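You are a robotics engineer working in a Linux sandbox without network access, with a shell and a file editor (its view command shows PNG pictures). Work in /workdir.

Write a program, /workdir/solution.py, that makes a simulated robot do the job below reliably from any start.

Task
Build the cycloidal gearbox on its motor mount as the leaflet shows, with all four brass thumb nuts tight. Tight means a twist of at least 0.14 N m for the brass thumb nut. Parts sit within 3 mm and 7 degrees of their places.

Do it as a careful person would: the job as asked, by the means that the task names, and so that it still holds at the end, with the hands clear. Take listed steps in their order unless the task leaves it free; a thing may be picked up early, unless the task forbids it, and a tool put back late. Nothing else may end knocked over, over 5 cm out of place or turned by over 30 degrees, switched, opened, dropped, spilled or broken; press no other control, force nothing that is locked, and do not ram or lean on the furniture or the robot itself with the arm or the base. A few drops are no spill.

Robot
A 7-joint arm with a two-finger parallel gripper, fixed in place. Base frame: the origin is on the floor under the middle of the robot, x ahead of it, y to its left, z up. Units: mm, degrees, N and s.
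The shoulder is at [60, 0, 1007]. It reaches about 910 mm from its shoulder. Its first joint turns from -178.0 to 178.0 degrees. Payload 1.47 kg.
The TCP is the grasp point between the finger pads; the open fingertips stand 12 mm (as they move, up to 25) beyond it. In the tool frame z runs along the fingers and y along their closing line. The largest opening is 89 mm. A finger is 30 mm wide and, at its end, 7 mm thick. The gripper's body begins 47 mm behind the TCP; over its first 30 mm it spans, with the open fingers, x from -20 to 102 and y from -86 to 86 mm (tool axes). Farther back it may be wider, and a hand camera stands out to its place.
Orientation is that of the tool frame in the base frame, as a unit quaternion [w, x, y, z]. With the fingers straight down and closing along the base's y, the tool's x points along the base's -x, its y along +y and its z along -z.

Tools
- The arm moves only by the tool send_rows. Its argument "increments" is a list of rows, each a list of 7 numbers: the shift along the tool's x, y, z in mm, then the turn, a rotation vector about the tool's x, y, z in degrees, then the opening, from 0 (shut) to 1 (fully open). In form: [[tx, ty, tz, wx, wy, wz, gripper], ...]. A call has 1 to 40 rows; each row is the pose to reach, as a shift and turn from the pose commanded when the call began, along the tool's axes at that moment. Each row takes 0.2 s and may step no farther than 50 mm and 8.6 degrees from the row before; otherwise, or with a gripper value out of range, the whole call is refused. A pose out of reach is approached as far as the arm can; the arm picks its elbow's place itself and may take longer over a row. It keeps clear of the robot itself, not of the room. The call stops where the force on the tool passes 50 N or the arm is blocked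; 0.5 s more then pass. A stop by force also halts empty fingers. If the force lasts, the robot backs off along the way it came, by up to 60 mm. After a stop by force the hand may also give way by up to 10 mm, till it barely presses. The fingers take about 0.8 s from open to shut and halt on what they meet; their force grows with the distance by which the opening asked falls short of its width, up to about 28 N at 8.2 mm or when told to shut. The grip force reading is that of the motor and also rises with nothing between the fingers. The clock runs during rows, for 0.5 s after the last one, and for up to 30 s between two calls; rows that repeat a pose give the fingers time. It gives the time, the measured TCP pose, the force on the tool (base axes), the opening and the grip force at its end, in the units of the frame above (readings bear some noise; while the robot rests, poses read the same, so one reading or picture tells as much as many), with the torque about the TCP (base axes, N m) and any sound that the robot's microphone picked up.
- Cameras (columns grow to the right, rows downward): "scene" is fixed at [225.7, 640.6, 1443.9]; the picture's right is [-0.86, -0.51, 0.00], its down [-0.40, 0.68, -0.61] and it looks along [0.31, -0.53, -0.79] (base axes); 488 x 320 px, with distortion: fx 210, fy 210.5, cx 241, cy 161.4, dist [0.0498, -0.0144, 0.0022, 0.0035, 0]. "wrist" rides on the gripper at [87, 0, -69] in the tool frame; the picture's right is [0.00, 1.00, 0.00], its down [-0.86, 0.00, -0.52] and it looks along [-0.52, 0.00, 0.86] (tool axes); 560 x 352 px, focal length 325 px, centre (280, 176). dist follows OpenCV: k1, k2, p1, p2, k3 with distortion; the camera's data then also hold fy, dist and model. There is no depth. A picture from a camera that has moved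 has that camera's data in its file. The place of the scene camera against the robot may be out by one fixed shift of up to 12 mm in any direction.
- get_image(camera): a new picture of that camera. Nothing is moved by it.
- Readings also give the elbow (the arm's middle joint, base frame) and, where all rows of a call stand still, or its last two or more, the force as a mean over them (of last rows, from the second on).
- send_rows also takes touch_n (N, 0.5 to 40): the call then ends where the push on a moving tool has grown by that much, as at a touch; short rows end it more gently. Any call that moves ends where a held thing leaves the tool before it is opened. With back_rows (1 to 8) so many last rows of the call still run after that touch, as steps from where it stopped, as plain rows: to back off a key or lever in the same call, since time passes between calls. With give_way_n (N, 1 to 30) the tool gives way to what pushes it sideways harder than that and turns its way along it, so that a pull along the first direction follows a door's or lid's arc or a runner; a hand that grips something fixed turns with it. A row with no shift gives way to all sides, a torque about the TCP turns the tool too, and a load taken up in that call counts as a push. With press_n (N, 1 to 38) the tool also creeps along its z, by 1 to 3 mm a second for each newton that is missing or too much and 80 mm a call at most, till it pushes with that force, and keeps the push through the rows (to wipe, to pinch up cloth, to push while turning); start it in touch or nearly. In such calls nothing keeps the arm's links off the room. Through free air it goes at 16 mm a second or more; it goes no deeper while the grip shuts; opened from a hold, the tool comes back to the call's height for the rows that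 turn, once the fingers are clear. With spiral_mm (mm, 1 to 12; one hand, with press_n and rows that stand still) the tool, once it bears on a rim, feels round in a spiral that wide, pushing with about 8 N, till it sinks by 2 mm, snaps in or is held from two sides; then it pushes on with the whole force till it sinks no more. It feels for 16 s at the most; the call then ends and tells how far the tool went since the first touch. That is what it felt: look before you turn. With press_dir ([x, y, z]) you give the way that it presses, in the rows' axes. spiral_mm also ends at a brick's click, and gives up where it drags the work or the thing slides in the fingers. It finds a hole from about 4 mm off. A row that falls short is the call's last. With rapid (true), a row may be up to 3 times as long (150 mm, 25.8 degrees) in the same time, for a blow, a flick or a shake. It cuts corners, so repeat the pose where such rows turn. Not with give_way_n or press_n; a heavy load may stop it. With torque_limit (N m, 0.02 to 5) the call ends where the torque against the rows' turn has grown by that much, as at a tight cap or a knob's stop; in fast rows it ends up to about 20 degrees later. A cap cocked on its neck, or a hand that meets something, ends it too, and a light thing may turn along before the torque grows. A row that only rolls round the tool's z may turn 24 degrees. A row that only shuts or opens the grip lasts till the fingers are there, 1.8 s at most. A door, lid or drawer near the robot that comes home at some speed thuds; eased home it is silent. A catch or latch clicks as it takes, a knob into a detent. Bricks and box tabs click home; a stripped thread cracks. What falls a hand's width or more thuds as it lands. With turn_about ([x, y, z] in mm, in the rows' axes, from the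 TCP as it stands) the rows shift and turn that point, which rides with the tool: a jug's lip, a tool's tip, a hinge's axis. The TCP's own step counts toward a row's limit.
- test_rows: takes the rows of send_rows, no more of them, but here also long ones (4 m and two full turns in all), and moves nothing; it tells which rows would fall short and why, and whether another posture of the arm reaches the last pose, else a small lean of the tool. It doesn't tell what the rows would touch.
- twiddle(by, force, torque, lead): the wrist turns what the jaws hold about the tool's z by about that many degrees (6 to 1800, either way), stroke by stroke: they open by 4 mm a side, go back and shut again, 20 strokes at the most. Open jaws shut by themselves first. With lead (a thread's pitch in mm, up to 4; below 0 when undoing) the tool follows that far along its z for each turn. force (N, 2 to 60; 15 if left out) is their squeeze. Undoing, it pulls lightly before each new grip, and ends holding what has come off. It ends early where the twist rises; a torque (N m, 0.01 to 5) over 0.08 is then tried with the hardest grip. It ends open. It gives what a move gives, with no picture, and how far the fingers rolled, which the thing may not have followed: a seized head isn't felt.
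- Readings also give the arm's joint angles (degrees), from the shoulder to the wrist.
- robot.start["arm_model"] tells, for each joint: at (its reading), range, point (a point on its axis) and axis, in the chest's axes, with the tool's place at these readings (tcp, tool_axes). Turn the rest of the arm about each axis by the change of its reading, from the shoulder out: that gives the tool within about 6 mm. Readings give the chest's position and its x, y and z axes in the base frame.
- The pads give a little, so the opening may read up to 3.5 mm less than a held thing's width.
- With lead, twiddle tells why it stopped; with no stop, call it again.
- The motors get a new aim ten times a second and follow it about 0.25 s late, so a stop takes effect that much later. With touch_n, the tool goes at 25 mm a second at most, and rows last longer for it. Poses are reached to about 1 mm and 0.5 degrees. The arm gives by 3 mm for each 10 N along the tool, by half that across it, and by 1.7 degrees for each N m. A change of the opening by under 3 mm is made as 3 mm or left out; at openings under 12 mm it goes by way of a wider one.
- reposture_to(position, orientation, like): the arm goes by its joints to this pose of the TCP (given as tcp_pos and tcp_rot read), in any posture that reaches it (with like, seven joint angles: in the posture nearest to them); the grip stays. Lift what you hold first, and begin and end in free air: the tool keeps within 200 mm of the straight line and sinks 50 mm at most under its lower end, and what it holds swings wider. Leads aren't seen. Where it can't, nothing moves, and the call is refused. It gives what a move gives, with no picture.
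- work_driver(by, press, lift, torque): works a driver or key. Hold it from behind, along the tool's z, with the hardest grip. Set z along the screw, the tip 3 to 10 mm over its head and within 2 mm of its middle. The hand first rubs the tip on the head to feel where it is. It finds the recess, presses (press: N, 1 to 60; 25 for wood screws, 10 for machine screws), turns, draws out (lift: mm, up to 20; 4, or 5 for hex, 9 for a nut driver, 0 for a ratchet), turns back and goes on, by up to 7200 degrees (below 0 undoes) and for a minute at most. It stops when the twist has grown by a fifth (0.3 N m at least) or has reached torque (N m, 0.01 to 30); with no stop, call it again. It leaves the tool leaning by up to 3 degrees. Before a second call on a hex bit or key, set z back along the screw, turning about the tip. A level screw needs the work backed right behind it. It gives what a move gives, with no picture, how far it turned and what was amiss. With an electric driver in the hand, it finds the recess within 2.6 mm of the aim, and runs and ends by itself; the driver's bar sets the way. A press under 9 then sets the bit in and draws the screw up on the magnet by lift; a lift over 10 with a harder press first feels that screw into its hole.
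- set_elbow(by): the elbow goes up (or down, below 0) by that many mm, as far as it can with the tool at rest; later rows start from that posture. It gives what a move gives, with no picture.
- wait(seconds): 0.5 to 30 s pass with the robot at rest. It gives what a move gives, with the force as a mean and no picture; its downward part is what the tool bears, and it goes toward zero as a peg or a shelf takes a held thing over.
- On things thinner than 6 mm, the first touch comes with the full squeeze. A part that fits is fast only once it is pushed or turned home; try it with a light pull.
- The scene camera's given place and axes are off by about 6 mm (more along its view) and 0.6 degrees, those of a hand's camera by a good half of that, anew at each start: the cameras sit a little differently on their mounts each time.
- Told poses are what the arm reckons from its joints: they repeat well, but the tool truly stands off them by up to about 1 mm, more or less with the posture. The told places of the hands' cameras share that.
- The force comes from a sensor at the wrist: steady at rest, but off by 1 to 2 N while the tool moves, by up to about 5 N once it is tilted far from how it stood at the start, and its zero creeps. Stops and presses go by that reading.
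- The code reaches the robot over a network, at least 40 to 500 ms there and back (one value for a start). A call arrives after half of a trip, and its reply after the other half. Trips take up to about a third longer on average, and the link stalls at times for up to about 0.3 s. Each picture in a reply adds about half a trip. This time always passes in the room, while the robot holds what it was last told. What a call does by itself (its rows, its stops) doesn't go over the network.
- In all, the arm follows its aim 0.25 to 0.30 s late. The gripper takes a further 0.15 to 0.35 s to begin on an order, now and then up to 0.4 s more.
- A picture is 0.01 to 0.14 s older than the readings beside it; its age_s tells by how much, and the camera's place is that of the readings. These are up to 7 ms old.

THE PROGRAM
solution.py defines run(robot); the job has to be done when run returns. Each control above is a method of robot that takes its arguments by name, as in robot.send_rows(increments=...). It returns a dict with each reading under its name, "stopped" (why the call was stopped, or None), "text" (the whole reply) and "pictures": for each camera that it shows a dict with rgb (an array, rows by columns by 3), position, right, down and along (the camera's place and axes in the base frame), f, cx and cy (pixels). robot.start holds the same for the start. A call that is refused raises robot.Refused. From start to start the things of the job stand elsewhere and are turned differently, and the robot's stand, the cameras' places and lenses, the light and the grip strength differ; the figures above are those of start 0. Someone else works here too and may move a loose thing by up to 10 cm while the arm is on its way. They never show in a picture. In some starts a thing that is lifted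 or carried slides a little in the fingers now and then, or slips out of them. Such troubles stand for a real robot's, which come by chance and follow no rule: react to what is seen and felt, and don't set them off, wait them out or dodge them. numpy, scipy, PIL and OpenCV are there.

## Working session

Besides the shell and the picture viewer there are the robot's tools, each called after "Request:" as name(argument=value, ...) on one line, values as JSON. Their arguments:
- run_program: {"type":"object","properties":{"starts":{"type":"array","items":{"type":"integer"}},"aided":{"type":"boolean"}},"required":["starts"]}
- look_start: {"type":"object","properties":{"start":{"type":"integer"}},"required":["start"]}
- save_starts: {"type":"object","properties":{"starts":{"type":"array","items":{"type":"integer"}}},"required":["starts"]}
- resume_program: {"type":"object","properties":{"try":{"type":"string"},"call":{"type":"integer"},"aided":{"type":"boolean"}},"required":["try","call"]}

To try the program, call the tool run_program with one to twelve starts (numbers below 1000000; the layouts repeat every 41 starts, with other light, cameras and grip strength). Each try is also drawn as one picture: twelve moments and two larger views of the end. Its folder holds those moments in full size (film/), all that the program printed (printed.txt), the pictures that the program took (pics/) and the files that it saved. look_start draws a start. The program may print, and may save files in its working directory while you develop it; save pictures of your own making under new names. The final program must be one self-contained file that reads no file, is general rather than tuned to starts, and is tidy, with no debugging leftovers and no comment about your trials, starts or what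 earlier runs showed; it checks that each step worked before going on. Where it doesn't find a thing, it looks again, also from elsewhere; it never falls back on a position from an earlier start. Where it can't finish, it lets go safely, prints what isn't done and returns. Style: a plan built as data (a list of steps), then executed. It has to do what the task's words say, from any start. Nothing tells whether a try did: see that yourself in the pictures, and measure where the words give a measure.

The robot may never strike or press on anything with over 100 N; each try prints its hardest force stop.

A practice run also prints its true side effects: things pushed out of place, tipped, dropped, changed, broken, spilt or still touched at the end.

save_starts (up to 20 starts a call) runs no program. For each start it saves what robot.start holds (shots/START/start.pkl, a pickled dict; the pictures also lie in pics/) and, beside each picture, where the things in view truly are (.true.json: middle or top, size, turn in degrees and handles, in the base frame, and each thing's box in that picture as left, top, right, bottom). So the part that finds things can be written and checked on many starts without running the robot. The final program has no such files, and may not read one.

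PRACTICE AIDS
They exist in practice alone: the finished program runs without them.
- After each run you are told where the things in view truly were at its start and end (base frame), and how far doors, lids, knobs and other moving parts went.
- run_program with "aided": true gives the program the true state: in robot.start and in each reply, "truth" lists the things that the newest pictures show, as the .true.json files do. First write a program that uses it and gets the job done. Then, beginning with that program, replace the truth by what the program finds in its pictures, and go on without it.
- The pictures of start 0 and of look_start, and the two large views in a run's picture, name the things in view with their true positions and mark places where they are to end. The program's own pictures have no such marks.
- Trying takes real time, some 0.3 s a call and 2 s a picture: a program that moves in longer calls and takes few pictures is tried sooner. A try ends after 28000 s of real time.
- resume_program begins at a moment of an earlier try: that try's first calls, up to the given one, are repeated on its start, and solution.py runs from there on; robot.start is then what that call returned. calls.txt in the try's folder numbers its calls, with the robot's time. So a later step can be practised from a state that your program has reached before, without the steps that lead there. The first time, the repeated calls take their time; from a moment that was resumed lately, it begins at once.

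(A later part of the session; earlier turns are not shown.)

```bash
cd /workdir && wc -l src/*.py && cat src/50_job.py
```

```text
  187 src/10_shapes.py
  280 src/20_vision.py
   94 src/25_strays.py
  150 src/30_arm.py
  243 src/40_bench.py
  187 src/45_grasps.py
  600 src/50_job.py
 1741 total
# ---------------------------------------------------------------- the work

TRAVEL_HEIGHTS = 950.0, 1020.0, 1100.0
ATTEMPTS = 10
PUSH = 10.0
SLIDE = 4.5              # so far a part may hang lower in the fingers than it was gripped
HOME = 1.8               # a part whose top is felt this near its right height is in place
PITCH = 1.0
TIGHT = 0.14             # N m that each nut has to take
FIRM = 0.3               # N m toward which it is then worked, as far as the fingers do not slip
# Views of the mount that calibrate the hand camera: roll, tilt, distance, pixel.
MOUNT_VIEWS = [(0, -28, 190, (0, 0)), (0, 0, 260, (150, -60)), (0, 0, 260, (-150, -60)), (-120, 0, 200, (0, 0)),
               (-60, 0, 180, (0, -60)), (120, 0, 200, (0, 0)), (60, 0, 230, (0, 70)), (0, 0, 200, (0, 0))]
# Places that together show the mat: to the right of the mount, and beyond it.
MAT_VIEWS = [(-200, -110, 0), (-200, 70, 0), (0, 150, 0), (230, 70, 0), (230, -110, 0), (0, -150, 0)]
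# Places on the mount and under its plate, where a part that slipped out may lie.
NOOKS = [PLATE * UP] + [polar(42, angle, 8) for angle in (0, 90, 180, 270)]


class Job:
    def __init__(self, robot):
        self.robot, self.hand = robot, Hand(robot)
        self.bench = None
        self.grasp = None        # how the thing in the hand is held
        self.presented = None    # the last seat to which a part was brought
        self.retries = 0         # how often the present step has gone amiss
        self.lost_at = {}        # for each kind, where one was last lost, and where first

    # ------------------------------------------------------------ getting about

    def is_free(self, start, end):
        """Whether the hand, and what it holds, pass well clear of everything between two poses."""
        bench, grasp = self.bench, self.grasp
        for *point, yaw, tilt in np.linspace(start, end, 2 + int(np.abs(end - start).max() / 12)):
            if not grasp:
                room = bench.room(point, yaw, tilt, FULL_OPENING) - 30
            else:
                hull = grasp.carried(point, yaw, tilt).points(grasp.thing.kind.hull)
                room = min(bench.room(point, yaw, tilt, grasp.width, grasp.thing), bench.clearance(hull, grasp.thing),
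                           hull[:, 2].min() - bench.mount[2])
            if room < 14:
                return False
        return True

    def travel(self, point, yaw, tilt, **manner):
        """Goes through free air to a pose over a point. A part is carried low, so that it cannot fall far."""
        hand = self.hand
        for z in np.arange(hand.at[2], hand.at[2] + 280, 8) if self.grasp else TRAVEL_HEIGHTS:
            start = np.r_[drawn_in(np.r_[hand.at[:2], max(z, hand.at[2])], hand.yaw, hand.tilt), hand.yaw, hand.tilt]
            end = np.r_[drawn_in(np.r_[point[:2], max(z, point[2])], yaw, tilt), yaw, tilt]
            poses = [start] + route(start, end)
            if all(map(self.is_free, poses, poses[1:])):
                break
        for pose in poses if start[2] > hand.at[2] + 5 else poses[1:]:
            hand.move(pose[:3], *pose[3:], **(manner if pose is end else {}))
            if abs(hand.joints[2]) > (60 if self.grasp else 25):
                self.raise_elbow()

    def raise_elbow(self):
        hand = self.hand
        high = drawn_in(np.r_[hand.at[:2], max(hand.at[2], TRAVEL_HEIGHTS[0] + 30 * hand.holding)], hand.yaw, hand.tilt)
        with suppress(Trouble):
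            hand.move(high)
        with suppress(self.robot.Refused):
            hand.square_up(high, hand.yaw, max(hand.tilt, easy_tilt(high)))
        hand.stand(2)

    def look_over(self, aim):
        """Takes a wide picture of the bench round a place."""
        yaw, tilt = easy_yaw(aim), easy_tilt(aim)
        self.hand.opening = FULL_OPENING
        self.travel(viewpoint(aim, 420, yaw, tilt), yaw, tilt, rest=3)
        return self.hand.look()

    def look_down(self, point, yaw, tilt):
        self.hand.opening = FULL_OPENING
        self.travel(point, yaw, tilt, rest=4)
        return self.hand.look()

    def outlooks(self, aim, thing, tilts, distances, pixel=(0, 0)):
        """Poses from which a place can be seen, as (merit, point, yaw, tilt)."""
        bench = self.bench
        for distance, yaw, tilt in product(distances, easy_yaw(aim) + np.arange(-150, 151, 15), tilts):
            point = viewpoint(aim, distance, yaw, tilt, pixel)
            sight = np.linspace(aim, point + attitude(yaw, tilt) @ CAMERA_AT, 30)[1:]
            merit = min(bench.clearance(sight, thing), 25) + 2 * min(bench.room(point, yaw, tilt, FULL_OPENING), 25)
            merit += 100 * in_reach(point, yaw, tilt) - abs(yaw - easy_yaw(point)) / 20 - distance / 12
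            yield merit + 8 * min(bench.past_plate(aim, sight[-1]), 15), point, yaw, tilt

    def look_from(self, point, yaw, tilt):
        self.hand.opening = FULL_OPENING
        self.travel(point, yaw, tilt)
        self.hand.move(drawn_in(point, yaw, tilt), rest=4, touch_n=10)
        return self.hand.look()

    def look_round(self, aim):
        """Takes four near pictures of a place, from sides as unlike as can be."""
        def merit(outlook):
            along = [attitude(yaw, tilt) @ CAMERA_AXES[:, 2] for *_, yaw, tilt in (outlook, *chosen)]
            return outlook[0] + 150 * min((np.linalg.norm(along[0] - other) for other in along[1:]), default=0) ** 0.5

        tilts = (22, 11, 0) if self.bench.covers(aim) else np.linspace(0, easy_tilt(aim), 3)
        outlooks, chosen = list(self.outlooks(aim, None, tilts, (280, 340))), []
        reached = [outlook for outlook in outlooks
                   if in_reach(*outlook[1:]) and self.bench.room(*outlook[1:], FULL_OPENING) > 15]
        for _ in range(4):
            chosen.append(max(reached or outlooks, key=merit))
        chosen.sort(key=lambda outlook: outlook[2], reverse=self.hand.yaw > easy_yaw(aim))
        return [self.look_from(*outlook[1:]) for outlook in chosen]

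    # ------------------------------------------------------------ finding

    def sight_mount(self):
        hand, bearing = self.hand, mat_bearing(self.robot.start["pictures"]["scene"])
        hand.opening = FULL_OPENING
        hand.rise(TRAVEL_HEIGHTS[-1])
        for swing in (0, -30, 30, -60, 60):
            aim = SHOULDER * [1, 1, 0] + polar(550, bearing + swing, BENCH_Z)
            hand.square_up(viewpoint(aim, 460, easy_yaw(aim), -25), easy_yaw(aim), -25)
            view = hand.look_at(aim, 450, easy_yaw(aim), -25)
            for score, pose in match(view, MOUNT, aim, 330, 2.0)[:1]:
                dbg("sight", score)
                if score > 0.5:
                    hand.gains = colour_gains(view, pose)
                    return refine([view], MOUNT, pose, windows=(4.0, 2.0))[0]
        raise Trouble("the motor mount is not seen")

    def find_mount(self):
        """Measures the mount, and with it the hand camera, by sight and by a touch on its washer."""
        hand, mount = self.hand, self.sight_mount()
        centre = mount[:3] + PLATE * UP
        views = [hand.look_at(centre, distance, easy_yaw(centre) + roll, tilt, pixel)
                 for roll, tilt, distance, pixel in MOUNT_VIEWS]
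        hand.lens, mount = calibrate(views, mount)
        mount[3] = shaft_flat(views[0], mount)
        hand.opening = 24
        touching = mount[:3] + (WASHER + tip_reach(hand.opening)) * UP
        hand.move(touching + 45 * UP, rest=2)
        if not hand.move(touching + 5 * UP, touch_n=4) or hand.creep(-10 * UP, 2):
            raise Trouble("the mount is not felt where it is seen")
        higher = hand.at[2] - touching[2]
        hand.lens[:3] -= higher * CAMERA_AXES[2]
        self.bench = Bench(mount + [0, 0, higher, 0])
        dbg("lens", hand.lens, "mount", self.bench.mount, higher)

    def mat_places(self):
        mount = self.bench.mount
        facing = easy_yaw(mount) + 90
        return placed(MAT_VIEWS, [*mount[:3], facing + wrap(mount[3] - facing, 90)])

    def survey(self):
        for aim in self.mat_places():
            self.bench.take_in(self.look_over(aim), LOOSE)
        self.bench.find_leaflet()

    def search(self, kind, places):
        """Looks over some places, then closely, till all things of a kind are in clear sight."""
        bench = self.bench
        for aim in places:
            if bench.lacks(kind) and kind is not PIN:
                bench.take_in(self.look_over(aim), [kind])
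        for aim in places:
            if bench.lacks(kind) and kind is not RACK:
                views = self.look_round(aim)
                doubtful = [thing for thing in bench.all(kind) if thing.score <= CLEAR_SIGHT]
                bench.remove(*doubtful)
                for thing in bench.strays(views, kind, aim, 150) + doubtful:
                    bench.add(thing)
        dbg("search", [(t.kind.name[:6], t.lean, *map(int, t.middle), round(float(t.score), 2)) for t in bench.all(kind)])

    def lose(self, thing, where):
        self.bench.remove(thing)
        first = self.lost_at.get(thing.kind, [])[-1:]
        self.lost_at[thing.kind] = [np.r_[where[:2], self.bench.floor(where[None])], *first]

    def measure(self, thing, seat):
        """Looks at a standing thing from above; gives the picture if it is still there."""
        bench, kind = self.bench, thing.kind
        if kind is RACK:
            view = self.look_down(thing.pose, easy_yaw(thing.pose) + 30 * (len(bench.tried) % 3), -10)
        else:
            grasp = plan_grasp(bench, thing, seat)
            view = self.look_down(grasp.point(thing.pose, grasp.yaw), grasp.yaw, min(grasp.tilt, 0))
        for score, pose in match(view, kind, thing.pose[:3], 14, kind.fine_step)[:1]:
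            dbg("look", score)
            if score > 0.75 or (score > 0.6 and has_colour(view, kind, pose)):
                thing.pose = refine([view], kind, pose)[0]
                thing.square = kind is RACK or len(bench.tries(thing)) < 2
                dbg("A", "Up", thing.pose)
                return view
        return None

    def examine(self, thing):
        """Looks all round a thing that may not stand level; tells whether it is still there."""
        bench, kind = self.bench, thing.kind
        views, earlier, thing.views = self.look_round(thing.middle), thing.views, ()
        bench.remove(thing)
        score, pose = standing(views, kind, thing.middle - kind.height / 2 * UP)
        over = pose[2] - bench.floor(pose[None, :3] + 5 * UP)[0] if score else 0
        dbg("standing", score, pose, over)
        if score > 0.6 and over > -kind.height / 2:
            thing.pose, thing.lean = pose, 0
            if kind is NUT and over < -2:
                thing.pose[2], thing.lean = pose[2] - over + kind.height, 180
        else:
            strays = list(filter(bench.may_rest, bench.strays([*views, *earlier], kind, thing.middle, 25 + kind.size)))
            if not strays:
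                return False
            thing.pose, thing.lean = strays[0].pose, strays[0].lean
            dbg("lying", strays[0].score, thing.middle, thing.pose[3], thing.lean)
        thing.square = not thing.lean and abs(thing.pose[2] - bench.mount[2]) < 2 and len(bench.tries(thing)) < 2
        if thing.square:
            thing.pose[2] = bench.mount[2]
        bench.things.append(thing)
        return True

    def locate(self, kind, seat):
        """A loose thing of that kind that has just been measured, and the picture of it."""
        bench = self.bench
        elsewhere = [*self.mat_places(), *(placed(NOOKS, bench.mount) if kind in bench.fallen else [])]
        for _ in range(4):
            self.search(kind, self.lost_at.get(kind, []))
            doubt = CLEAR_SIGHT if bench.tried or kind in self.lost_at else 0
            if not any(thing.score > doubt for thing in bench.all(kind)):
                last = self.lost_at.get(kind, [self.hand.at])[0]
                self.search(kind, sorted(elsewhere, key=lambda place: apart(place, last)))
                elsewhere = []
            if not bench.all(kind):
                break
            thing = max(bench.all(kind), key=lambda thing: thing.score + (apart(thing.middle, bench.mount) < 70))
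            there = thing.square or self.examine(thing)
            view = self.measure(thing, seat) if there and thing.square else None
            if view or (there and not thing.square):
                thing.score = 1.0 - 0.12 * len(bench.tries(thing))
                return thing, view
            bench.tried.append((thing.middle, self.hand.yaw))
            self.lose(thing, thing.middle)
        raise Trouble(f"no loose {kind.name} is found")

    def next_pin(self, seat):
        """A pin that has fallen, if it can be had, or else one from the rack."""
        bench = self.bench
        rack, view = self.locate(RACK, seat)

        def pin(hole):
            return Thing(PIN, np.r_[placed(hole, rack.pose), rack.pose[3]])

        bench.racked = [hole for hole in RACK_HOLES if len(bench.tries(pin(hole))) < 2
                        and any(score > 0.5 for score, _ in match(view, PIN, pin(hole).pose[:3], 3, 0.5))]
        if not bench.racked or (bench.left(PIN) > 0 and 0 < self.retries < 4):
            return self.locate(PIN, seat)[0]
        return pin(bench.racked.pop(len(bench.tried) % len(bench.racked)))

    # ------------------------------------------------------------ taking and setting down

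    def held_pose(self):
        return np.r_[self.hand.at + self.hand.axes @ self.grasp.offset, self.hand.yaw + self.grasp.twist]

    def take(self, grasp):
        hand, thing, name = self.hand, grasp.thing, grasp.thing.kind.name
        point, opening = grasp.point(thing.pose, grasp.yaw), grasp.width + grasp.slack
        outside = point + polar(grasp.sidestep, grasp.yaw)
        dbg("take", thing.pose, "roll", grasp.yaw - easy_yaw(point), "tilt", grasp.tilt, grasp.righting, grasp.direct, "room", grasp.room(self.bench), opening, grasp.offset, grasp.sidestep)
        if apart(hand.at, outside) > 20 or abs(hand.yaw - grasp.yaw) > 20 or hand.at[2] < TRAVEL_HEIGHTS[0] - 10:
            self.travel(outside, grasp.yaw, max(grasp.tilt, easy_tilt(point)))
        hand.opening = opening
        self.bench.tried.append((thing.middle, grasp.yaw))
        hand.move(outside + APPROACH * UP, grasp.yaw, grasp.tilt, rest=3)
        try:
            for station in (outside, point) if grasp.sidestep else (point,):
                arrived = hand.move(station, grasp.yaw, grasp.tilt, touch_n=4)
                if not arrived and np.linalg.norm(hand.at - station) > (2.5 if thing.square else 5):
                    raise Trouble(f"the hand met something on its way to the {name}")
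            if thing.kind is PIN and thing.lean:
                hand.creep(-2 * UP, 2, step=0.7)
< truncated lines 285-291 >
...t come up")
        self.bench.tried.pop()

    def close_on(self, grasp):
        hand, thing, self.grasp = self.hand, grasp.thing, grasp
        hand.grip(0)
        grasp.offset = np.where([1, 0, 1], (thing.pose[:3] - hand.at) @ hand.axes, grasp.offset)
        grasp.twist += grasp.yaw - hand.yaw
        width, (less, more) = hand.width, (3.5, 3.5) if thing.square else (4.5, 6)
        if not grasp.width - less < width < grasp.width + more:
            hand.grip(grasp.width + grasp.slack)
            raise Trouble(f"the fingers stopped {width:.0f} mm apart on the {thing.kind.name}")

    def set_down(self):
        """Stands the held thing on a roomy place of the mat."""
        hand, bench, grasp = self.hand, self.bench, self.grasp
        thing, place = grasp.thing, bench.free_spot(hand.at, grasp.thing)
        tilt, opening = grasp.tilt + grasp.righting, grasp.width + 10

        def landing(yaw):
            carried = grasp.carried(np.zeros(3), yaw, tilt)
            return place - np.r_[carried.middle[:2], carried.points(thing.kind.hull)[:, 2].min()]

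        def merit(yaw):
            point = landing(yaw)
            room = min(bench.room(point, yaw, tilt, opening, thing), 25)
            folded = abs(abs(yaw - easy_yaw(place)) - 90 * (tilt < -45))
            ease = min(stretch(point, yaw, tilt), 320) / 10 - folded / 10 - abs(yaw - hand.yaw) / 20
            return room + ease + 100 * in_reach(point + APPROACH * UP, yaw, tilt)

        yaw = max(easy_yaw(place) + np.arange(-120, 121, 20), key=merit)
        point = landing(yaw)
        self.travel(point + APPROACH * UP * bool(grasp.righting), yaw, max(tilt, easy_tilt(point)))
        hand.move(point + (APPROACH if tilt else 20) * UP, yaw, tilt, rest=1)
        if hand.move(point + 8 * UP, touch_n=4):
            hand.creep(-20 * UP, 1.5)
        dbg("set down", self.held_pose(), hand.at - point, "roll", yaw - easy_yaw(place), tilt, hand.joints)
        thing.pose, thing.lean = np.r_[place, hand.yaw + grasp.twist], 0
        bench.remove(thing)
        bench.things.append(thing)
        self.let_go(opening)
        hand.move([*hand.at[:2], TRAVEL_HEIGHTS[0] - 10], tilt=max(tilt, easy_tilt(point)))

    def let_go(self, opening):
        hand = self.hand
        hand.grip(opening)
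        self.grasp = None
        hand.move(drawn_in(hand.at + APPROACH * UP, hand.yaw, hand.tilt), rest=2)

    def make_room(self, kind):
        """Sets aside a loose part that stands close by a place where a thing of that kind could not be had."""
        bench = self.bench
        for thing in bench.things:
            pose, half, _ = thing.blocks()[0]
            close = any(distance_outside(place, pose, half) < kind.size + 15 for place, _ in bench.tried)
            if close and thing.square and thing.kind not in (kind, RACK) and self.measure(thing, None):
                self.take(plan_grasp(bench, thing, None))
                self.set_down()
                return

    def fetch(self, seat):
        """Gets a part into the hand as its seat needs it, by way of a better place where need be."""
        if self.retries in (3, 5, 7):
            self.make_room(seat.kind)
        for _ in range(6):
            thing = self.next_pin(seat) if seat.kind is PIN else self.locate(seat.kind, seat)[0]
            if thing.kind is FLANGE and plan_grasp(self.bench, thing, seat).direct:
                outlooks = self.outlooks(thing.pose[:3], thing, (18,), (240, 290, 340), (0, 60))
                _, *pose = max(outlooks, key=lambda outlook: outlook[0])
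                thing.pose[3] = flange_yaw(self.look_from(*pose), thing.pose)
            self.take(plan_grasp(self.bench, thing, seat))
            if self.grasp.direct:
                return
            self.set_down()
        raise Trouble(f"the {seat.kind.name} cannot be held as its seat needs it")

    # ------------------------------------------------------------ building

    def present(self, seat):
        """Carries the part over its seat and gives the tool's yaw. A large part may have turned on the way."""
        hand, grasp, goal = self.hand, self.grasp, seat.pose(self.bench.mount)
        yaw = grasp.seated - grasp.twist
        if apart(hand.at, goal) > 160:
            self.travel(grasp.point(goal, yaw) + polar(125, heading(hand.at - goal[:3])), yaw, grasp.tilt)
        self.presented = seat
        self.travel(grasp.point(goal, yaw), yaw, grasp.tilt, pace=16)
        hand.move(grasp.point(goal, yaw) + (max(seat.entry, STUD_TOP) - seat.at[2] + 12) * UP, rest=2)
        if seat.kind in (*DISCS, COVER):
            view, held = hand.look(), self.held_pose()
            for score, pose in match(view, seat.kind, held[:3], 9, 0.8, held[3] + np.arange(-21, 22, 3))[:1]:
                turned = refine([view], seat.kind, pose, rise=3)[0][3] - held[3]
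                dbg("in hand", score, refine([view], seat.kind, pose, rise=3)[0] - held)
                if score > 0.3:
                    grasp.twist, yaw = grasp.twist + turned, yaw - turned
        return yaw

    def short_of(self, seat):
        return self.held_pose()[2] - seat.pose(self.bench.mount)[2]

    def offer(self, seat, yaw):
        """Lowers the part toward its seat till it bears; gives how far it is from home."""
        hand, home = self.hand, self.grasp.point(seat.pose(self.bench.mount), yaw)
        over = np.r_[home[:2], min(hand.at[2] + 4.5, home[2] + seat.entry - seat.at[2] + 8)]
        hand.rise(over[2])
        hand.move(over, yaw, self.grasp.tilt, rest=3)
        hand.creep((home[2] - 0.6 - hand.at[2]) * UP, 0.55 * seat.kind.push, step=0.24 * seat.kind.push)
        dbg("offer", (self.held_pose() - seat.pose(self.bench.mount))[:3])
        return self.short_of(seat)

    def work_home(self, seat, yaw):
        """Offers the part at each of its turns, then presses and feels round where it went deepest.

        Gives the tool's yaw in the middle of the part's play."""
        depths = []
        for twist in seat.twists:
            depths.append((self.offer(seat, yaw + twist), twist))
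            if depths[-1][0] < SLIDE:
                break
        for _, twist in sorted(depths)[:3]:
            if abs(self.hand.yaw - yaw - twist) > 1:
                self.offer(seat, yaw + twist)
            for width in (0, 3, 4.5, 0, 3):
                force = PUSH if self.short_of(seat) < seat.entry - seat.at[2] - 5 else seat.kind.push
                if width and self.short_of(seat) > SLIDE:
                    self.hand.press(force, 3, spiral_mm=width)
                    dbg("spiral", (self.held_pose() - seat.pose(self.bench.mount))[:3])
                elif not width and self.short_of(seat) > 1.2:
                    self.hand.press(force, 9)
                    dbg("pressed", (self.held_pose() - seat.pose(self.bench.mount))[:3])
            if self.short_of(seat) <= SLIDE:
                return yaw + twist + 4 * np.sign(twist)
        raise Trouble(f"the {seat.kind.name} stays {self.short_of(seat):.0f} mm over its seat")

    def square_cam(self):
        """Draws the seated disc sideways, so that the flat of its cam lies on that of the shaft."""
        hand, middle = self.hand, self.hand.at
        hand.move(middle - polar(3, self.bench.mount[3]), rest=2)
        dbg("nudge", (hand.at - middle) @ spin(self.bench.mount[3]), hand.force @ spin(self.bench.mount[3]))
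        hand.move(middle - polar(0.3, self.bench.mount[3]), rest=1)

    def feel_top(self, seat):
        """Feels for the part in its seat with the fingertips; gives how much too high it stands."""
        hand, kind, goal = self.hand, seat.kind, seat.pose(self.bench.mount)
        yaw = hand.yaw if apart(hand.at, goal) < 10 else easy_yaw(goal)
        top = goal[:3] + (kind.height + tip_reach(kind.probe)) * UP
        if kind in CAMS:
            top[:2] = self.bench.mount[:2]
        if apart(hand.at, goal) >= 10:
            self.travel(top, yaw, 0)
        hand.opening = kind.probe
        hand.move(top + 50 * UP, yaw, 0, rest=3)
        if hand.move(top + 5 * UP, touch_n=3) and hand.creep(-9 * UP, 2, step=1.5):
            hand.rise(top[2] + 50)
            dbg("felt nothing")
            return -np.inf
        if HOME < hand.at[2] - top[2] < SLIDE + 1 and kind is not NUT:
            hand.press(PUSH, 9)
        high = hand.at[2] - top[2]
        dbg("felt", high)
        hand.rise(top[2] + 50)
        return high

    def sits(self, seat, trusted=True):
        """Whether the part is felt in its place. One that stands too high, or is not trusted, is taken off again."""
        high, goal = self.feel_top(seat), seat.pose(self.bench.mount)
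        self.presented = None
        if trusted and abs(high) < HOME:
            self.bench.build_in(seat.kind, goal)
            return True
        if high > -HOME:
            self.take(plan_grasp(self.bench, Thing(seat.kind, goal + [0, 0, 0.7 * high, 0], square=False), None))
            self.set_down()
        return False

    def fit_part(self, stages, finish=None):
        """Takes a part through its stages, of which the last is its seat."""
        seat = stages[-1]
        if self.presented is seat and self.slipped_home(seat):
            return
        self.fetch(seat)
        yaw = self.present(seat)
        for stage in stages:
            yaw = self.work_home(stage, yaw)
        if finish:
            finish(self)
        thing = self.grasp.thing
        self.bench.remove(thing)
        self.let_go(seat.kind.width + 6)
        if not self.sits(seat):
            self.drop(thing)
            raise Trouble(f"the {seat.kind.name} is not felt in its place")

    def start_nut(self, seat):
        """Leaves the fingers round a nut that stands on the stud."""
        hand, on_thread = self.hand, seat.entry - seat.at[2] - 1
        high = self.feel_top(seat) if self.presented is seat else -np.inf
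        if high > -HOME:
            hand.grip(NUT.width + 12)
            point = seat.pose(self.bench.mount)[:3] + (high + NUT.tips + tip_reach(NUT.width)) * UP
            if not hand.move(point, touch_n=4):
                raise Trouble("the hand met something over the stud")
            return
        self.fetch(seat)
        if self.offer(seat, self.present(seat)) > on_thread:
            felt = hand.press(8, 3, spiral_mm=3)
            dbg("spiral", felt[18:40], (self.held_pose() - seat.pose(self.bench.mount))[:3])
            if self.short_of(seat) > on_thread and "held from two sides" not in felt:
                raise Trouble("the thumb nut does not find its stud")
        self.bench.remove(self.grasp.thing)
        self.grasp = None

    def turn_nut(self, torque, lead, calls):
        """Turns the nut between the fingers on; tells whether the twist rose to the torque."""
        for _ in range(calls):
            stopped = self.hand.twiddle(by=1800, lead=lead, torque=torque)
            slipping = re.search(r"at about ([\d.]+) N m", stopped)
            if "torque asked" in stopped or (slipping and float(slipping[1]) >= torque):
                return True
        return False

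    def screw_on(self, seat):
        self.start_nut(seat)
        tight = self.turn_nut(TIGHT, PITCH, 6)
        if tight:
            self.turn_nut(FIRM, PITCH / 20, 4)
        self.let_go(NUT.width + 10)
        if not tight:
            raise Trouble(f"the twist on the thumb nut did not rise to {TIGHT} N m")
        if abs(self.feel_top(seat)) > HOME:
            raise Trouble("the thumb nut is not felt down on the cover")
        self.bench.build_in(NUT, seat.pose(self.bench.mount))

    # ------------------------------------------------------------ when things go amiss

    def drop(self, thing):
        """Notes that a thing has got away somewhere under the hand."""
        self.lose(thing, self.hand.at)
        self.bench.fallen.add(thing.kind)
        self.grasp = None

    def slipped_home(self, seat):
        """Whether a part lost over its seat has gone home. A flat one feels the same beside it, so it is retaken."""
        kind, flat = seat.kind, seat.kind.height < 10
        if flat:
            self.search(kind, self.lost_at.get(kind, [])[:1])
        self.presented = None
        return self.bench.lacks(kind) and self.sits(seat, trusted=not flat)

    def clear_hand(self):
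        """Leaves the hand empty and in free air."""
        hand, grasp = self.hand, self.grasp
        if hand.at[2] < TRAVEL_HEIGHTS[0] - APPROACH:
            with suppress(Trouble):
                hand.move(drawn_in(hand.at + APPROACH * UP, hand.yaw, hand.tilt), touch_n=25)
        if grasp and not hand.holding:
            self.drop(grasp.thing)
        if abs(hand.joints[2]) > 60 or hand.joints[5] < -20:
            self.raise_elbow()
        if hand.holding:
            self.set_down()

    def attempt(self, step):
        """Does a step, afresh where it goes amiss; tells whether it is done."""
        if self.bench:
            self.bench.tried.clear()
        for self.retries in range(ATTEMPTS + 1):
            try:
                if self.retries:
                    self.clear_hand()
                if self.retries < ATTEMPTS:
                    step.action(self, *step.arguments)
                    return True
            except (Trouble, self.robot.Refused, ValueError, IndexError, cv2.error) as trouble:
                print(f"{step.what}: {trouble}")
        return False


# ---------------------------------------------------------------- the plan

@dataclass(eq=False)
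class Step:
    what: str
    action: object
    arguments: tuple = ()


def fitting(kind, at, entry, finish=None, which=""):
    return Step(f"fit {kind.name}{which}", Job.fit_part, ([Seat(kind, at, entry)], finish))


def layer(cam, disc, throw, z, which):
    at = np.array([throw, 0, z])
    return [fitting(cam, at, SHAFT_TOP), fitting(BUSH, at, z + 9, which=which),
            fitting(disc, at, z + 9, Job.square_cam)]


PLAN = [
    Step("find the motor mount", Job.find_mount),
    Step("find the parts", Job.survey),
    *layer(RED_CAM, ORANGE_DISC, THROW, WASHER, " 1"),
    *layer(BLUE_CAM, TEAL_DISC, -THROW, WASHER + 9, " 2"),
    *[fitting(PIN, polar(PIN_CIRCLE, 45 * k, PLATE - 10), WASHER + 18, which=f" {k + 1}") for k in range(8)],
    Step("fit output flange", Job.fit_part,
         ([Seat(FLANGE, np.array([-THROW, 0, WASHER + 9]), WASHER + 18, (0, 8.6, -8.6, 17.1, -17.1, 25.7)),
           Seat(FLANGE, (WASHER + 1) * UP, WASHER + 9, (0, 3, -3))],)),
    fitting(COVER, POST_TOP * UP, WASHER + 1 + FLANGE.height),
    *[Step(f"screw on thumb nut {k + 1}", Job.screw_on,
           (Seat(NUT, polar(STUD_CIRCLE, angle, POST_TOP + COVER.ledge), STUD_TOP),))
      for k, angle in enumerate((45, 225, 135, 315))],
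]


def run(robot):
    job = Job(robot)
    for number, step in enumerate(PLAN):
        if not job.attempt(step):
            print("Not done:", "; ".join(step.what for step in PLAN[number:]))
            return
    print("The gearbox is built and its four thumb nuts are tight.")
```

```bash
cd /workdir && cat src/40_bench.py src/45_grasps.py && cat dev/p74.py && cat final.sh
```

```text
# ---------------------------------------------------------------- the bench

LOOSE = {RACK: 1, COVER: 1, ORANGE_DISC: 1, TEAL_DISC: 1, FLANGE: 1, BUSH: 2, NUT: 4,
         RED_CAM: 1, BLUE_CAM: 1, PIN: 8}
MAP_STEP = 4.0
SHELF_HALF = 25.0        # a small part may come to rest on a thing of this half width
CLEAR_SIGHT = 0.68       # score of a sighting that leaves no doubt
STRAY_CREDIT = 0.17      # a silhouette scores so much less than an outline


@dataclass(eq=False)
class Thing:
    kind: Kind
    pose: np.ndarray
    score: float = 1.0
    square: bool = True      # whether it is known to stand level
    lean: float = 0.0
    views: tuple = ()        # the pictures in which a fallen thing was found

    def points(self, own):
        return placed(leaning(own, self.lean), self.pose)

    @property
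    def middle(self):
        return self.points(self.kind.height / 2 * UP)

    def blocks(self):
        """The room that it takes, as (pose, half sizes, height)."""
        kind = self.kind
        if self.lean:
            hull = leaning(kind.hull, self.lean)
            length, width, height = np.ptp(hull, axis=0)
            foot = placed(hull.min(0) + [length / 2, width / 2, 0], self.pose)
            return [(np.r_[foot, self.pose[3]], (length / 2, width / 2, 0), height)]
        if kind.ledge:
            return [(self.pose, kind.half, kind.ledge), (self.pose, (kind.width / 2,) * 3, kind.height)]
        return [(self.pose, kind.half, kind.height)]


@lru_cache(maxsize=None)
def hand_points(opening):
    """Points on the hull of the fingers, the gripper and its camera, in the tool frame."""
    points = []
    for back in (0, *range(8, 70, 6)):
        thickness = np.interp(back, [0, 8, 27, 56], [8, 13, 13, 42])
        points += [[x, way * (opening / 2 + y), tip_reach(opening) - back]
                   for x in np.linspace(-1, 1, 5) * (15 if back < 45 else 20)
                   for y in (1, thickness / 2, thickness) for way in (-1, 1)]
    points += [[x, y, z] for x, z in ((-20, -67), (-20, -57), (-20, -47), (-7, -47), (7, -47), (20, -47))
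               for y in np.linspace(-1, 1, 17) * (opening / 2 + 42)]
    points += [[x, y, -47] for x in np.linspace(32, 102, 8) for y in np.linspace(-35, 35, 8)]
    points += [polar(1, angle, z) * [40, 55, 1] for angle in range(0, 360, 10)
               for z in (-77, -87, -97, -107, -120, -140, -240)]
    return np.array(points)


def distance_outside(points, pose, half):
    """How far points lie outside a rounded rectangle, as seen from above."""
    over = np.abs((points - pose[:3]) @ spin(pose[3]))[..., :2] - (np.array(half[:2]) - half[2])
    return np.linalg.norm(np.maximum(over, 0), axis=-1) + np.minimum(over.max(-1), 0) - half[2]


class Bench:
    """What is known of the bench: the mat, the leaflet, the mount and the loose things."""

    def __init__(self, mount):
        self.mount = mount
        self.leaflet = None
        self.things, self.built = [], []
        self.racked = list(RACK_HOLES)
        self.fallen = set()      # the kinds of which one has slipped out of the fingers
        self.tried = []          # places and tool yaws at which the present step has had no luck
        self.grid = level_grid(mount, 600, MAP_STEP, BENCH_Z)
        self.mat = np.zeros(self.grid.shape[:2], bool)
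        self.seen = np.zeros(self.grid.shape[:2], bool)

    def all(self, kind):
        return [thing for thing in self.things if thing.kind is kind]

    def left(self, kind):
        """How many things of a kind lie loose."""
        return LOOSE[kind] - sum(thing.kind is kind for thing in self.built) - len(self.racked) * (kind is PIN)

    def lacks(self, kind):
        return sum(thing.score > CLEAR_SIGHT for thing in self.all(kind)) < self.left(kind)

    def tries(self, thing):
        return [yaw for place, yaw in self.tried if apart(place, thing.middle) < 15]

    def take_in(self, view, kinds):
        """Adds what a view shows of the mat and of things that stand on it."""
        green, shown = greenness(cv2.blur(view.sample(view.rgb, self.grid), (2, 2))), view.shows(self.grid)
        if (green[shown] > 0.12).any():
            self.mat |= shown & (green > np.median(green[shown & (green > 0.12)]) - 0.1)
        self.seen |= shown
        middle = view.place + view.axes[:, 2] * (self.mount[2] - view.place[2]) / view.axes[2, 2]
        span = 0.85 * np.linalg.norm(middle - view.place)
        for kind in kinds:
            step = 1.0 if kind.half[1] < 15 else 1.5 if kind.half[0] < 40 else 2.0
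            for score, pose in spot(view, kind, middle, span, step, 0.5) if kind is not PIN else ():
                if self.past_plate(pose[:3] + kind.height * UP, view.place) > 0:
                    self.add(Thing(kind, pose, score, square=kind not in self.fallen))

    def past_plate(self, start, end):
        """By how much a line passes the mount's plate."""
        line = np.linspace(start, end, 100)
        at_plate = np.abs(line[:, 2] - self.mount[2] - PLATE + 4) < 4
        return distance_outside(line[at_plate], self.mount, MOUNT.half).min(initial=np.inf)

    def covers(self, points):
        """Whether the mount's plate is over any of these points."""
        low = points[..., 2] < self.mount[2] + PLATE / 2
        return bool(np.any(low & (distance_outside(points, self.mount, MOUNT.half) < 4)))

    def strays(self, views, kind, near, span):
        """What may be parts of a kind round a place, however and on whatever they lie; the likeliest first."""
        sights = [(view, likeness(view, kind)) for view in views]
        points, found = glimpses(sights, kind, near, span), []
        points = points[self.air(points) > max(2.5, min(kind.width, kind.height) / 4)]
        while len(points) and len(found) < (8 if kind is PIN else 4):
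            point = points[0]
            clear = [(view, images) for view, images in sights
                     if view.shows(points[:1])[0] and self.past_plate(point, view.place) > 0]
            score, pose, lean = lying(clear if len(clear) > 1 else sights, kind, point, self.floor)
            found.append(Thing(kind, pose, score + STRAY_CREDIT, False, lean, tuple(views)))
            for taken in (point, found[-1].middle):
                points = points[np.linalg.norm(points - taken, axis=1) > kind.size]
        return [thing for thing in sorted(found, key=lambda thing: -thing.score)
                if thing.score > 0.57 and self.air(thing.middle[None])[0] > -3.5
                and self.air(thing.points(np.vstack(kind.body[:2]))).min() > -4.5
                and self.off_leaflet(thing.points(kind.hull)) > -6]

    def add(self, new):
        """Keeps the clearest sightings, as many as the kit has. Only a fallen part may overlap another kind."""
        if not self.may_rest(new):
            return
        if any(other.score > new.score and self.explains(other, new) for other in self.things):
            new.score = min(new.score, CLEAR_SIGHT)
        new.score -= 0.04 * len(self.tries(new))
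        kept = []
        for thing in sorted(self.things + [new], key=lambda thing: -thing.score):
            alike = [other for other in kept if other.kind is thing.kind]
            rivals = alike if thing.kind in self.fallen else kept
            if len(alike) < self.left(thing.kind) and not any(self.explains(other, thing) for other in rivals):
                kept.append(thing)
        self.things = kept

    def remove(self, *things):
        self.things = [thing for thing in self.things if thing not in things]

    def build_in(self, kind, pose):
        self.built.append(Thing(kind, pose))
        self.things = [thing for thing in self.things if thing.kind is not kind or self.may_rest(thing)]

    @staticmethod
    def explains(thing, other):
        """Whether the other sighting may be a piece of this thing."""
        (pose, half, _), (other_pose, other_half, _) = thing.blocks()[0], other.blocks()[0]
        level = abs(pose[2] - other_pose[2]) < 5 or half[1] < SHELF_HALF or thing.kind is other.kind
        gap = distance_outside(other_pose[:3], pose, half) - min(other_half[:2])
        return level and gap < -4 and other_half[1] < 2 * half[1]

    def floor(self, points):
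        """The height at which a part would come to rest if it fell from each of these points."""
        return np.max([np.where((distance_outside(points, pose, half) < 0) & (points[:, 2] > pose[2] + height - 3),
                                pose[2] + height, self.mount[2])
                       for pose, half, height in self.blocks() if min(half[:2]) >= SHELF_HALF], 0)

    def may_rest(self, thing):
        """Whether a sighting is on the mat or on top of something, and is not of a fitted part."""
        pose, half, _ = thing.blocks()[0]
        near = [7, 7, max(7, thing.kind.height / 2)]
        if any(other.kind is thing.kind and all(abs(other.middle - thing.middle) < near) for other in self.built):
            return False
        outside = distance_outside(self.grid, pose, half)
        round_it = (outside > 3) & (outside < 20)
        return self.air(pose[None, :3])[0] < 8 or (round_it.any() and self.mat[round_it].mean() > 0.35)

    def find_leaflet(self):
        """Finds the leaflet's foot as a notch of its width in the mat."""
        evidence = np.where(self.mat, 1, np.where(self.seen, -1, 0)).astype(np.float32)
        offsets = level_grid((0, 0), LEAFLET_HALF + 50, MAP_STEP, 0)
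        best = 0.55
        for yaw in np.arange(0, 360, 2.0):
            x, y, _ = np.moveaxis(offsets @ spin(yaw), -1, 0)
            out, behind = np.abs(x) - LEAFLET_HALF, (y > 0) & (y < 28)
            areas = [(1, (out < 0) & (y < 0) & (y > -16)), (-1, (out < 0) & behind),
                     (1, (out > 0) & (out < 24) & behind), (-1, (out < 0) & (out > -24) & behind)]
            kernel = sum(sign * area / area.sum() for sign, area in areas) / 4
            score = cv2.filter2D(evidence, -1, kernel.astype(np.float32), borderType=cv2.BORDER_CONSTANT)
            if score.max() > best:
                best, self.leaflet = score.max(), np.r_[self.grid.reshape(-1, 3)[score.argmax()], yaw]

    def blocks(self, without=None):
        """Everything in the way, as (pose, half sizes, height)."""
        blocks = [(self.mount, (68, 52, 0), 5), (self.mount, (22, 22, 0), PLATE), (self.mount, (4, 4, 4), SHAFT_TOP),
                  (self.mount + [0, 0, PLATE - 10, 0], MOUNT.half, 10)]
        for angle in (45, 135, 225, 315):
            post = np.r_[placed(polar(STUD_CIRCLE, angle), self.mount), 0]
            blocks += [(post, (6, 6, 6), POST_TOP), (post, (3, 3, 3), STUD_TOP)]
        for rack in self.all(RACK):
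            blocks += [(np.r_[placed(hole, rack.pose), 0], PIN.half, PIN.height) for hole in self.racked]
        others = [thing for thing in self.things + self.built if thing is not without]
        return blocks + [block for thing in others for block in thing.blocks()]

    def air(self, points, without=None):
        """How far each point is from anything known."""
        return np.min([np.maximum(distance_outside(points, pose, half),
                                  np.abs(points[:, 2] - pose[2] - height / 2) - height / 2)
                       for pose, half, height in self.blocks(without)], 0)

    def clearance(self, points, without=None):
        """The least air round points that come down from above."""
        least = min(np.maximum(distance_outside(points, pose, half), points[:, 2] - pose[2] - height).min()
                    for pose, half, height in self.blocks(without))
        return float(min(least, self.off_leaflet(points) - 8))

    def off_leaflet(self, points):
        """The least air between these points and the leaflet."""
        if self.leaflet is None:
            return np.inf
        x, y, z = ((points - self.leaflet[:3]) @ spin(self.leaflet[3])).T
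        off_face = (z * LEAFLET_DEPTH - y * LEAFLET_HEIGHT) / np.hypot(LEAFLET_DEPTH, LEAFLET_HEIGHT)
        return np.maximum.reduce([off_face, np.abs(x) - LEAFLET_HALF, z - LEAFLET_HEIGHT]).min()

    def room(self, point, yaw, tilt, opening, without=None, sidestep=0):
        """How much air the hand has round it on its way to a pose: down, and then by a sidestep against its yaw."""
        points = hand_points(round(opening)) @ attitude(yaw, tilt).T + point
        level = [self.air(points + polar(way * np.sign(sidestep), yaw), without).min()
                 for way in range(0, abs(sidestep), 15)]
        return min([self.clearance(points + polar(sidestep, yaw), without), *[min(air, 2 * air) for air in level]])

    def free_spot(self, near, without):
        """A roomy place on the mat within easy reach."""
        air = cv2.distanceTransform(binary_fill_holes(self.mat).astype(np.uint8), cv2.DIST_L2, 5) * MAP_STEP
        for pose, half, height in self.blocks(without):
            air = np.minimum(air, distance_outside(self.grid, pose, half) - (35 if height > 55 else 0))
        reach = np.linalg.norm(self.grid[..., :2] - SHOULDER[:2], axis=-1)
        merit = np.minimum(air, 75) - np.maximum(np.abs(reach - 495) - 70, 0) - np.abs(reach - 495) / 50
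        merit -= np.linalg.norm(self.grid[..., :2] - near[:2], axis=-1) / 20
        return self.grid.reshape(-1, 3)[merit.argmax()]


# ---------------------------------------------------------------- grasps

APPROACH = 60.0          # the last of the way down is felt for
SIDESTEP = 60            # the level way by which the fingers get under the mount's plate
FINGER_HALF = 15.0
WIDEST = 70.0
TILTS = -70.0, 28.0      # so far the hand can lean either way just over the mat


@dataclass(eq=False)
class Seat:
    kind: Kind
    at: np.ndarray        # where the part's foot ends, in the mount's frame
    entry: float          # height at which its foot first meets what guides it
    twists: tuple = (0,)  # turns at which it is offered

    def pose(self, mount):
        return np.r_[placed(self.at, mount), mount[3]]


@dataclass
class Grasp:
    thing: Thing
    yaw: float
    tilt: float
    offset: np.ndarray    # the thing's foot in the tool frame
    twist: float          # the thing's yaw less the tool's
    width: float
    worth: float
    direct: bool = False     # whether the thing can go to its seat as it is held
    seated: float = 0.0      # its yaw there
    righting: float = 0.0    # change of tilt that stands a fallen thing up
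    slack: float = 0.0       # so much wider the fingers are as they come down
    sidestep: int = 0

    def point(self, pose, yaw):
        """Where the TCP stands when the thing is at a pose."""
        return pose[:3] - attitude(yaw, self.tilt) @ self.offset

    def room(self, bench):
        return bench.room(self.point(self.thing.pose, self.yaw), self.yaw, self.tilt, self.width + self.slack,
                          self.thing, self.sidestep)

    def carried(self, point, yaw, tilt):
        """The thing as it is when the tool is at a pose."""
        return replace(self.thing, pose=np.r_[point + attitude(yaw, tilt) @ self.offset, yaw + self.twist],
                       lean=self.thing.lean - polar(tilt - self.tilt, self.twist)[0])


def upright_grasp(thing, yaw, tilt, shift):
    """A leaning hand takes a low thing with the lower corners of its fingers; a shifted one, with their edges."""
    kind, axes = thing.kind, attitude(yaw, tilt)
    lean, tips = max(abs(axes[2, 0]), 1e-6), kind.tips + 2 * bool(shift)
    aside, ahead = np.sign(tilt) * max(0.0, FINGER_HALF - (tips - kind.ledge - 1) / lean), shift
    if tilt < -45:
        ahead = (-tilt - 40) / 5
    elif kind in DISCS and thing.square and tilt:
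        ahead = -max(placed(kind.outline, [0, 0, 0, thing.pose[3] - yaw]), key=lambda row: row[1])[0]
    offset = [aside, 0, tip_reach(kind.width)] + polar(ahead, yaw, -tips) @ axes
    direct = thing.square and not shift and (-15 if kind is PIN else 0) <= tilt <= 0
    return Grasp(thing, yaw, tilt, offset, thing.pose[3] - yaw, kind.width, -abs(offset[0]) / 3, direct)


def upright_grasps(thing):
    tilts = (8, 16, *range(-10, -50, -5)) if thing.square else (16, *range(-10, -80, -10))
    plumb, tilted = [(0, 0), (0, -9), (0, 9)], [(tilt, 0) for tilt in tilts]
    if thing.kind in DISCS and thing.square:
        families = [(90, 180 / 7, plumb), (0, 180 / 7, tilted)]
    else:
        families = [(0, 10 if thing.square else 22.5, plumb + [(-5, 0)] + tilted)]
    for first, period, manners in families:
        for yaw in yaws_round(easy_yaw(thing.pose), thing.pose[3] + first, period, 162):
            yield from (upright_grasp(thing, yaw, *manner) for manner in manners)


def righting(thing, twist, tilt):
    """The change of tilt that lets a fallen thing settle on its foot (an upturned one on its side), and its worth."""
    rests = thing.kind.rests
    goals = (rests[-2], 360 - rests[-2]) if thing.lean > 150 else (0,) if 180 in rests else (0, 180)
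    needed = [tilt + polar(thing.lean - goal, twist)[0] for goal in goals]
    short, final = min((abs(each - np.clip(each, *TILTS)), np.clip(each, *TILTS)) for each in needed)
    return (final - tilt, 30 - short / 5) if short < (1 if thing.kind is PIN else 31) else (0.0, 0.0)


def fallen_grasps(thing, floor):
    """Grasps across the widest piece of a fallen thing: the pads have to reach past its axis."""
    piece = thing.kind.body[0]
    width = 2 * np.hypot(*piece[0, :2])
    if width > WIDEST:
        return
    axis = thing.points(np.arange(piece[0, 2] + 0.5, piece[-1, 2])[:, None] * UP)
    for yaw in yaws_round(easy_yaw(thing.pose), thing.pose[3], 30 if thing.lean == 180 else 180, 162):
        twist = 0 if thing.lean == 180 else thing.pose[3] - yaw
        for tilt in (28, 20, 10, 0, -15, -30, -45, -62):
            axes, (turn, worth) = attitude(yaw, tilt), righting(thing, twist, tilt)
            for station, aside in product(axis[3::10] if len(axis) > 12 else [axis.mean(0)], (-12, -6, 0, 6, 12)):
                edge = station + np.array([[-FINGER_HALF - aside], [FINGER_HALF - aside]]) * axes[:, 0]
                depth = min(6, (edge[:, 2].min() - floor - 1.3) / -axes[2, 2])
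                tips = edge.mean(0) + depth * axes[:, 2]
                x, _, z = ((axis - tips) @ axes).T
                held = ((np.abs(x) < FINGER_HALF) & (z < 0) & (z > -30)).sum()
                offset = (thing.pose[:3] - tips) @ axes + tip_reach(width) * UP
                grasp = Grasp(thing, yaw, tilt, offset, twist, width, worth + min(held, 12) / 2, righting=turn)
                corner = attitude(yaw, tilt + turn)[2] @ [FINGER_HALF * np.sign(tilt + turn), 0, tip_reach(width)]
                fall = grasp.carried(np.zeros(3), yaw, tilt + turn).points(thing.kind.hull)[:, 2].min() - corner
                grasp.worth -= max(fall, 0) * (5 if thing.kind is PIN else 1)
                if held >= 5 and z.min() > -55:
                    yield grasp


def end_grasps(thing, floor):
    """Grasps of a lying thing by its two ends."""
    endwise = replace(thing.kind, width=thing.kind.height, tips=1.3)
    block = Thing(endwise, np.r_[thing.middle[:2], floor, 0], square=False)
    for yaw, tilt in product(yaws_round(easy_yaw(thing.pose), thing.pose[3] + 90, 180, 162), range(0, -80, -10)):
        grasp = upright_grasp(block, yaw, tilt, 0)
        offset = grasp.offset + (thing.pose - block.pose)[:3] @ attitude(yaw, tilt)
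        yield replace(grasp, thing=thing, offset=offset, twist=thing.pose[3] - yaw)


def yaws_round(middle, first, period, span):
    return np.arange(middle - span + (first - middle + span) % period, middle + span, period)


def seatings(bench, seat, grasp):
    """The ways in which a thing held so goes to its seat, as (merit, the thing's yaw)."""
    kind, goal = seat.kind, seat.pose(bench.mount)
    for yaw in yaws_round(easy_yaw(goal), goal[3] - (grasp.twist if kind.period else 0), kind.period or 45, 150):
        point = grasp.point(goal, yaw)
        if in_reach(point + 20 * UP, yaw, grasp.tilt, spare=0):
            room = bench.room(point, yaw, grasp.tilt, kind.width + 6, grasp.thing)
            if room > 0.5:
                yield 20 + min(room, 4) - ((yaw - easy_yaw(goal)) / 90) ** 2, yaw + grasp.twist


def ways_to_take(bench, thing):
    """All grasps of a thing that are in reach."""
    floor, covered = bench.floor(thing.middle[None])[0], bench.covers(thing.points(thing.kind.hull))
    grasps = list(fallen_grasps(thing, floor) if thing.lean else upright_grasps(thing))
    for grasp in grasps + list(end_grasps(thing, floor) if abs(thing.lean - 90) < 20 else ()):
        point = grasp.point(thing.pose, grasp.yaw)
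        sidestep = covered * max(SIDESTEP, -SIDESTEP, key=lambda way: apart(point + polar(way, grasp.yaw), bench.mount))
        stations = point, point + polar(sidestep, grasp.yaw, APPROACH)
        if all(in_reach(station, grasp.yaw, grasp.tilt) for station in stations):
            yield from (replace(grasp, slack=slack, sidestep=sidestep, direct=grasp.direct and not covered)
                        for slack in (14, 7))


def plan_grasp(bench, thing, seat):
    """The roomiest easy grasp; one that also serves at the seat is preferred."""
    def ease(grasp):
        tried = sum(np.exp(-((grasp.yaw - yaw) / 40) ** 2) for yaw in bench.tries(thing))
        rolled = (grasp.yaw - easy_yaw(thing.pose)) / 90
        return grasp.worth + grasp.slack / 2 - rolled ** 2 - abs(grasp.tilt) / 5 - 10 * tried

    best = -np.inf, None
    for grasp in sorted(ways_to_take(bench, thing), key=ease, reverse=True):
        if ease(grasp) + 6 + 24 * grasp.direct <= best[0]:
            continue
        room = grasp.room(bench)
        merit = ease(grasp) + min(room, 12) / 2 - 8 * max(0, 3 - room)
        if seat and grasp.direct and merit + 24 > best[0]:
            gain, grasp.seated = max(seatings(bench, seat, grasp), default=(0, 0))
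            grasp.direct, merit = gain > 0, merit + gain
        if room > -4 and merit > best[0]:
            best = merit, grasp
    if best[1] is None:
        bench.tried.append((thing.middle, np.inf))
        raise Trouble(f"the hand cannot get at the {thing.kind.name}")
    return best[1]


def drawn_in(point, yaw, tilt, spare=6.0):
    """The point, or else the nearest one toward the shoulder that is in reach."""
    points = (point + polar(way, easy_yaw(point)) for way in range(0, 300, 5))
    return next((point for point in points if in_reach(point, yaw, tilt, spare)), point)


def route(start, end, bends=2):
    """Poses [x, y, z, yaw, tilt] that lead to the end without leaving the arm's reach."""
    if not bends or all(in_reach(pose[:3], *pose[3:], spare=2) for pose in np.linspace(start, end, 12)[1:]):
        return [end]
    middle = (start + end) / 2
    middle[:3] = drawn_in(middle[:3], *middle[3:], spare=40)
    return route(start, middle, bends - 1) + route(middle, end, bends - 1)


import sys; sys.path.insert(0,'/workdir/dev')
from benches import *
b=bench_of(sorted(glob.glob('/workdir/runs/047_start74/state_*.pkl'))[0])
seats=[(s.arguments[0][-1] if isinstance(s.arguments[0],list) else s.arguments[0]) for s in S.PLAN[2:]]
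b.things=[t for t in b.things if t.kind in (S.RACK,S.COVER,S.NUT,S.FLANGE)]; b.racked=[]
for s in seats[:12]: b.built.append(S.Thing(s.kind,s.pose(b.mount)))
def pin(mid,yaw): return S.Thing(S.PIN,np.r_[np.array(mid,float)-S.polar(23,yaw),yaw],1,False,90)
if __name__=='__main__':
    t=pin([471,412.7,749.1],54)
    print((t.points(np.array([[0,0,0],[0,0,46.]]))-b.mount[:3])@S.spin(b.mount[3]), b.covers(t.points(t.kind.hull)))
    G=sorted(((g.room(b),i,g) for i,g in enumerate(S.ways_to_take(b,t))),reverse=True)
    for r,i,g in G[:12]:
        pts=S.hand_points(round(g.width+g.slack))@S.attitude(g.yaw,g.tilt).T+g.point(t.pose,g.yaw)
        a=b.air(pts,t); k=a.argmin()
        print(round(r,1),g.yaw,g.tilt,g.width,g.slack,g.sidestep,a[k].round(1),((pts[k]-b.mount[:3])@S.spin(b.mount[3])).round(),S.hand_points(round(g.width+g.slack))[k].round())
#!/bin/bash
# final.sh: solution.py without the logging
cd /workdir
python3 - <<'PY'
import glob,re
s=''.join(open(f).read() for f in sorted(glob.glob('src/*.py')))
s=''.join(l for l in s.splitlines(True) if not l.lstrip().startswith('dbg('))
s=re.sub(r'\n{4,}','\n\n\n',s).rstrip()+'\n'
compile(s,'solution.py','exec')
open('solution.py','w').write(s)
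PY
python3 -c "import solution"
```

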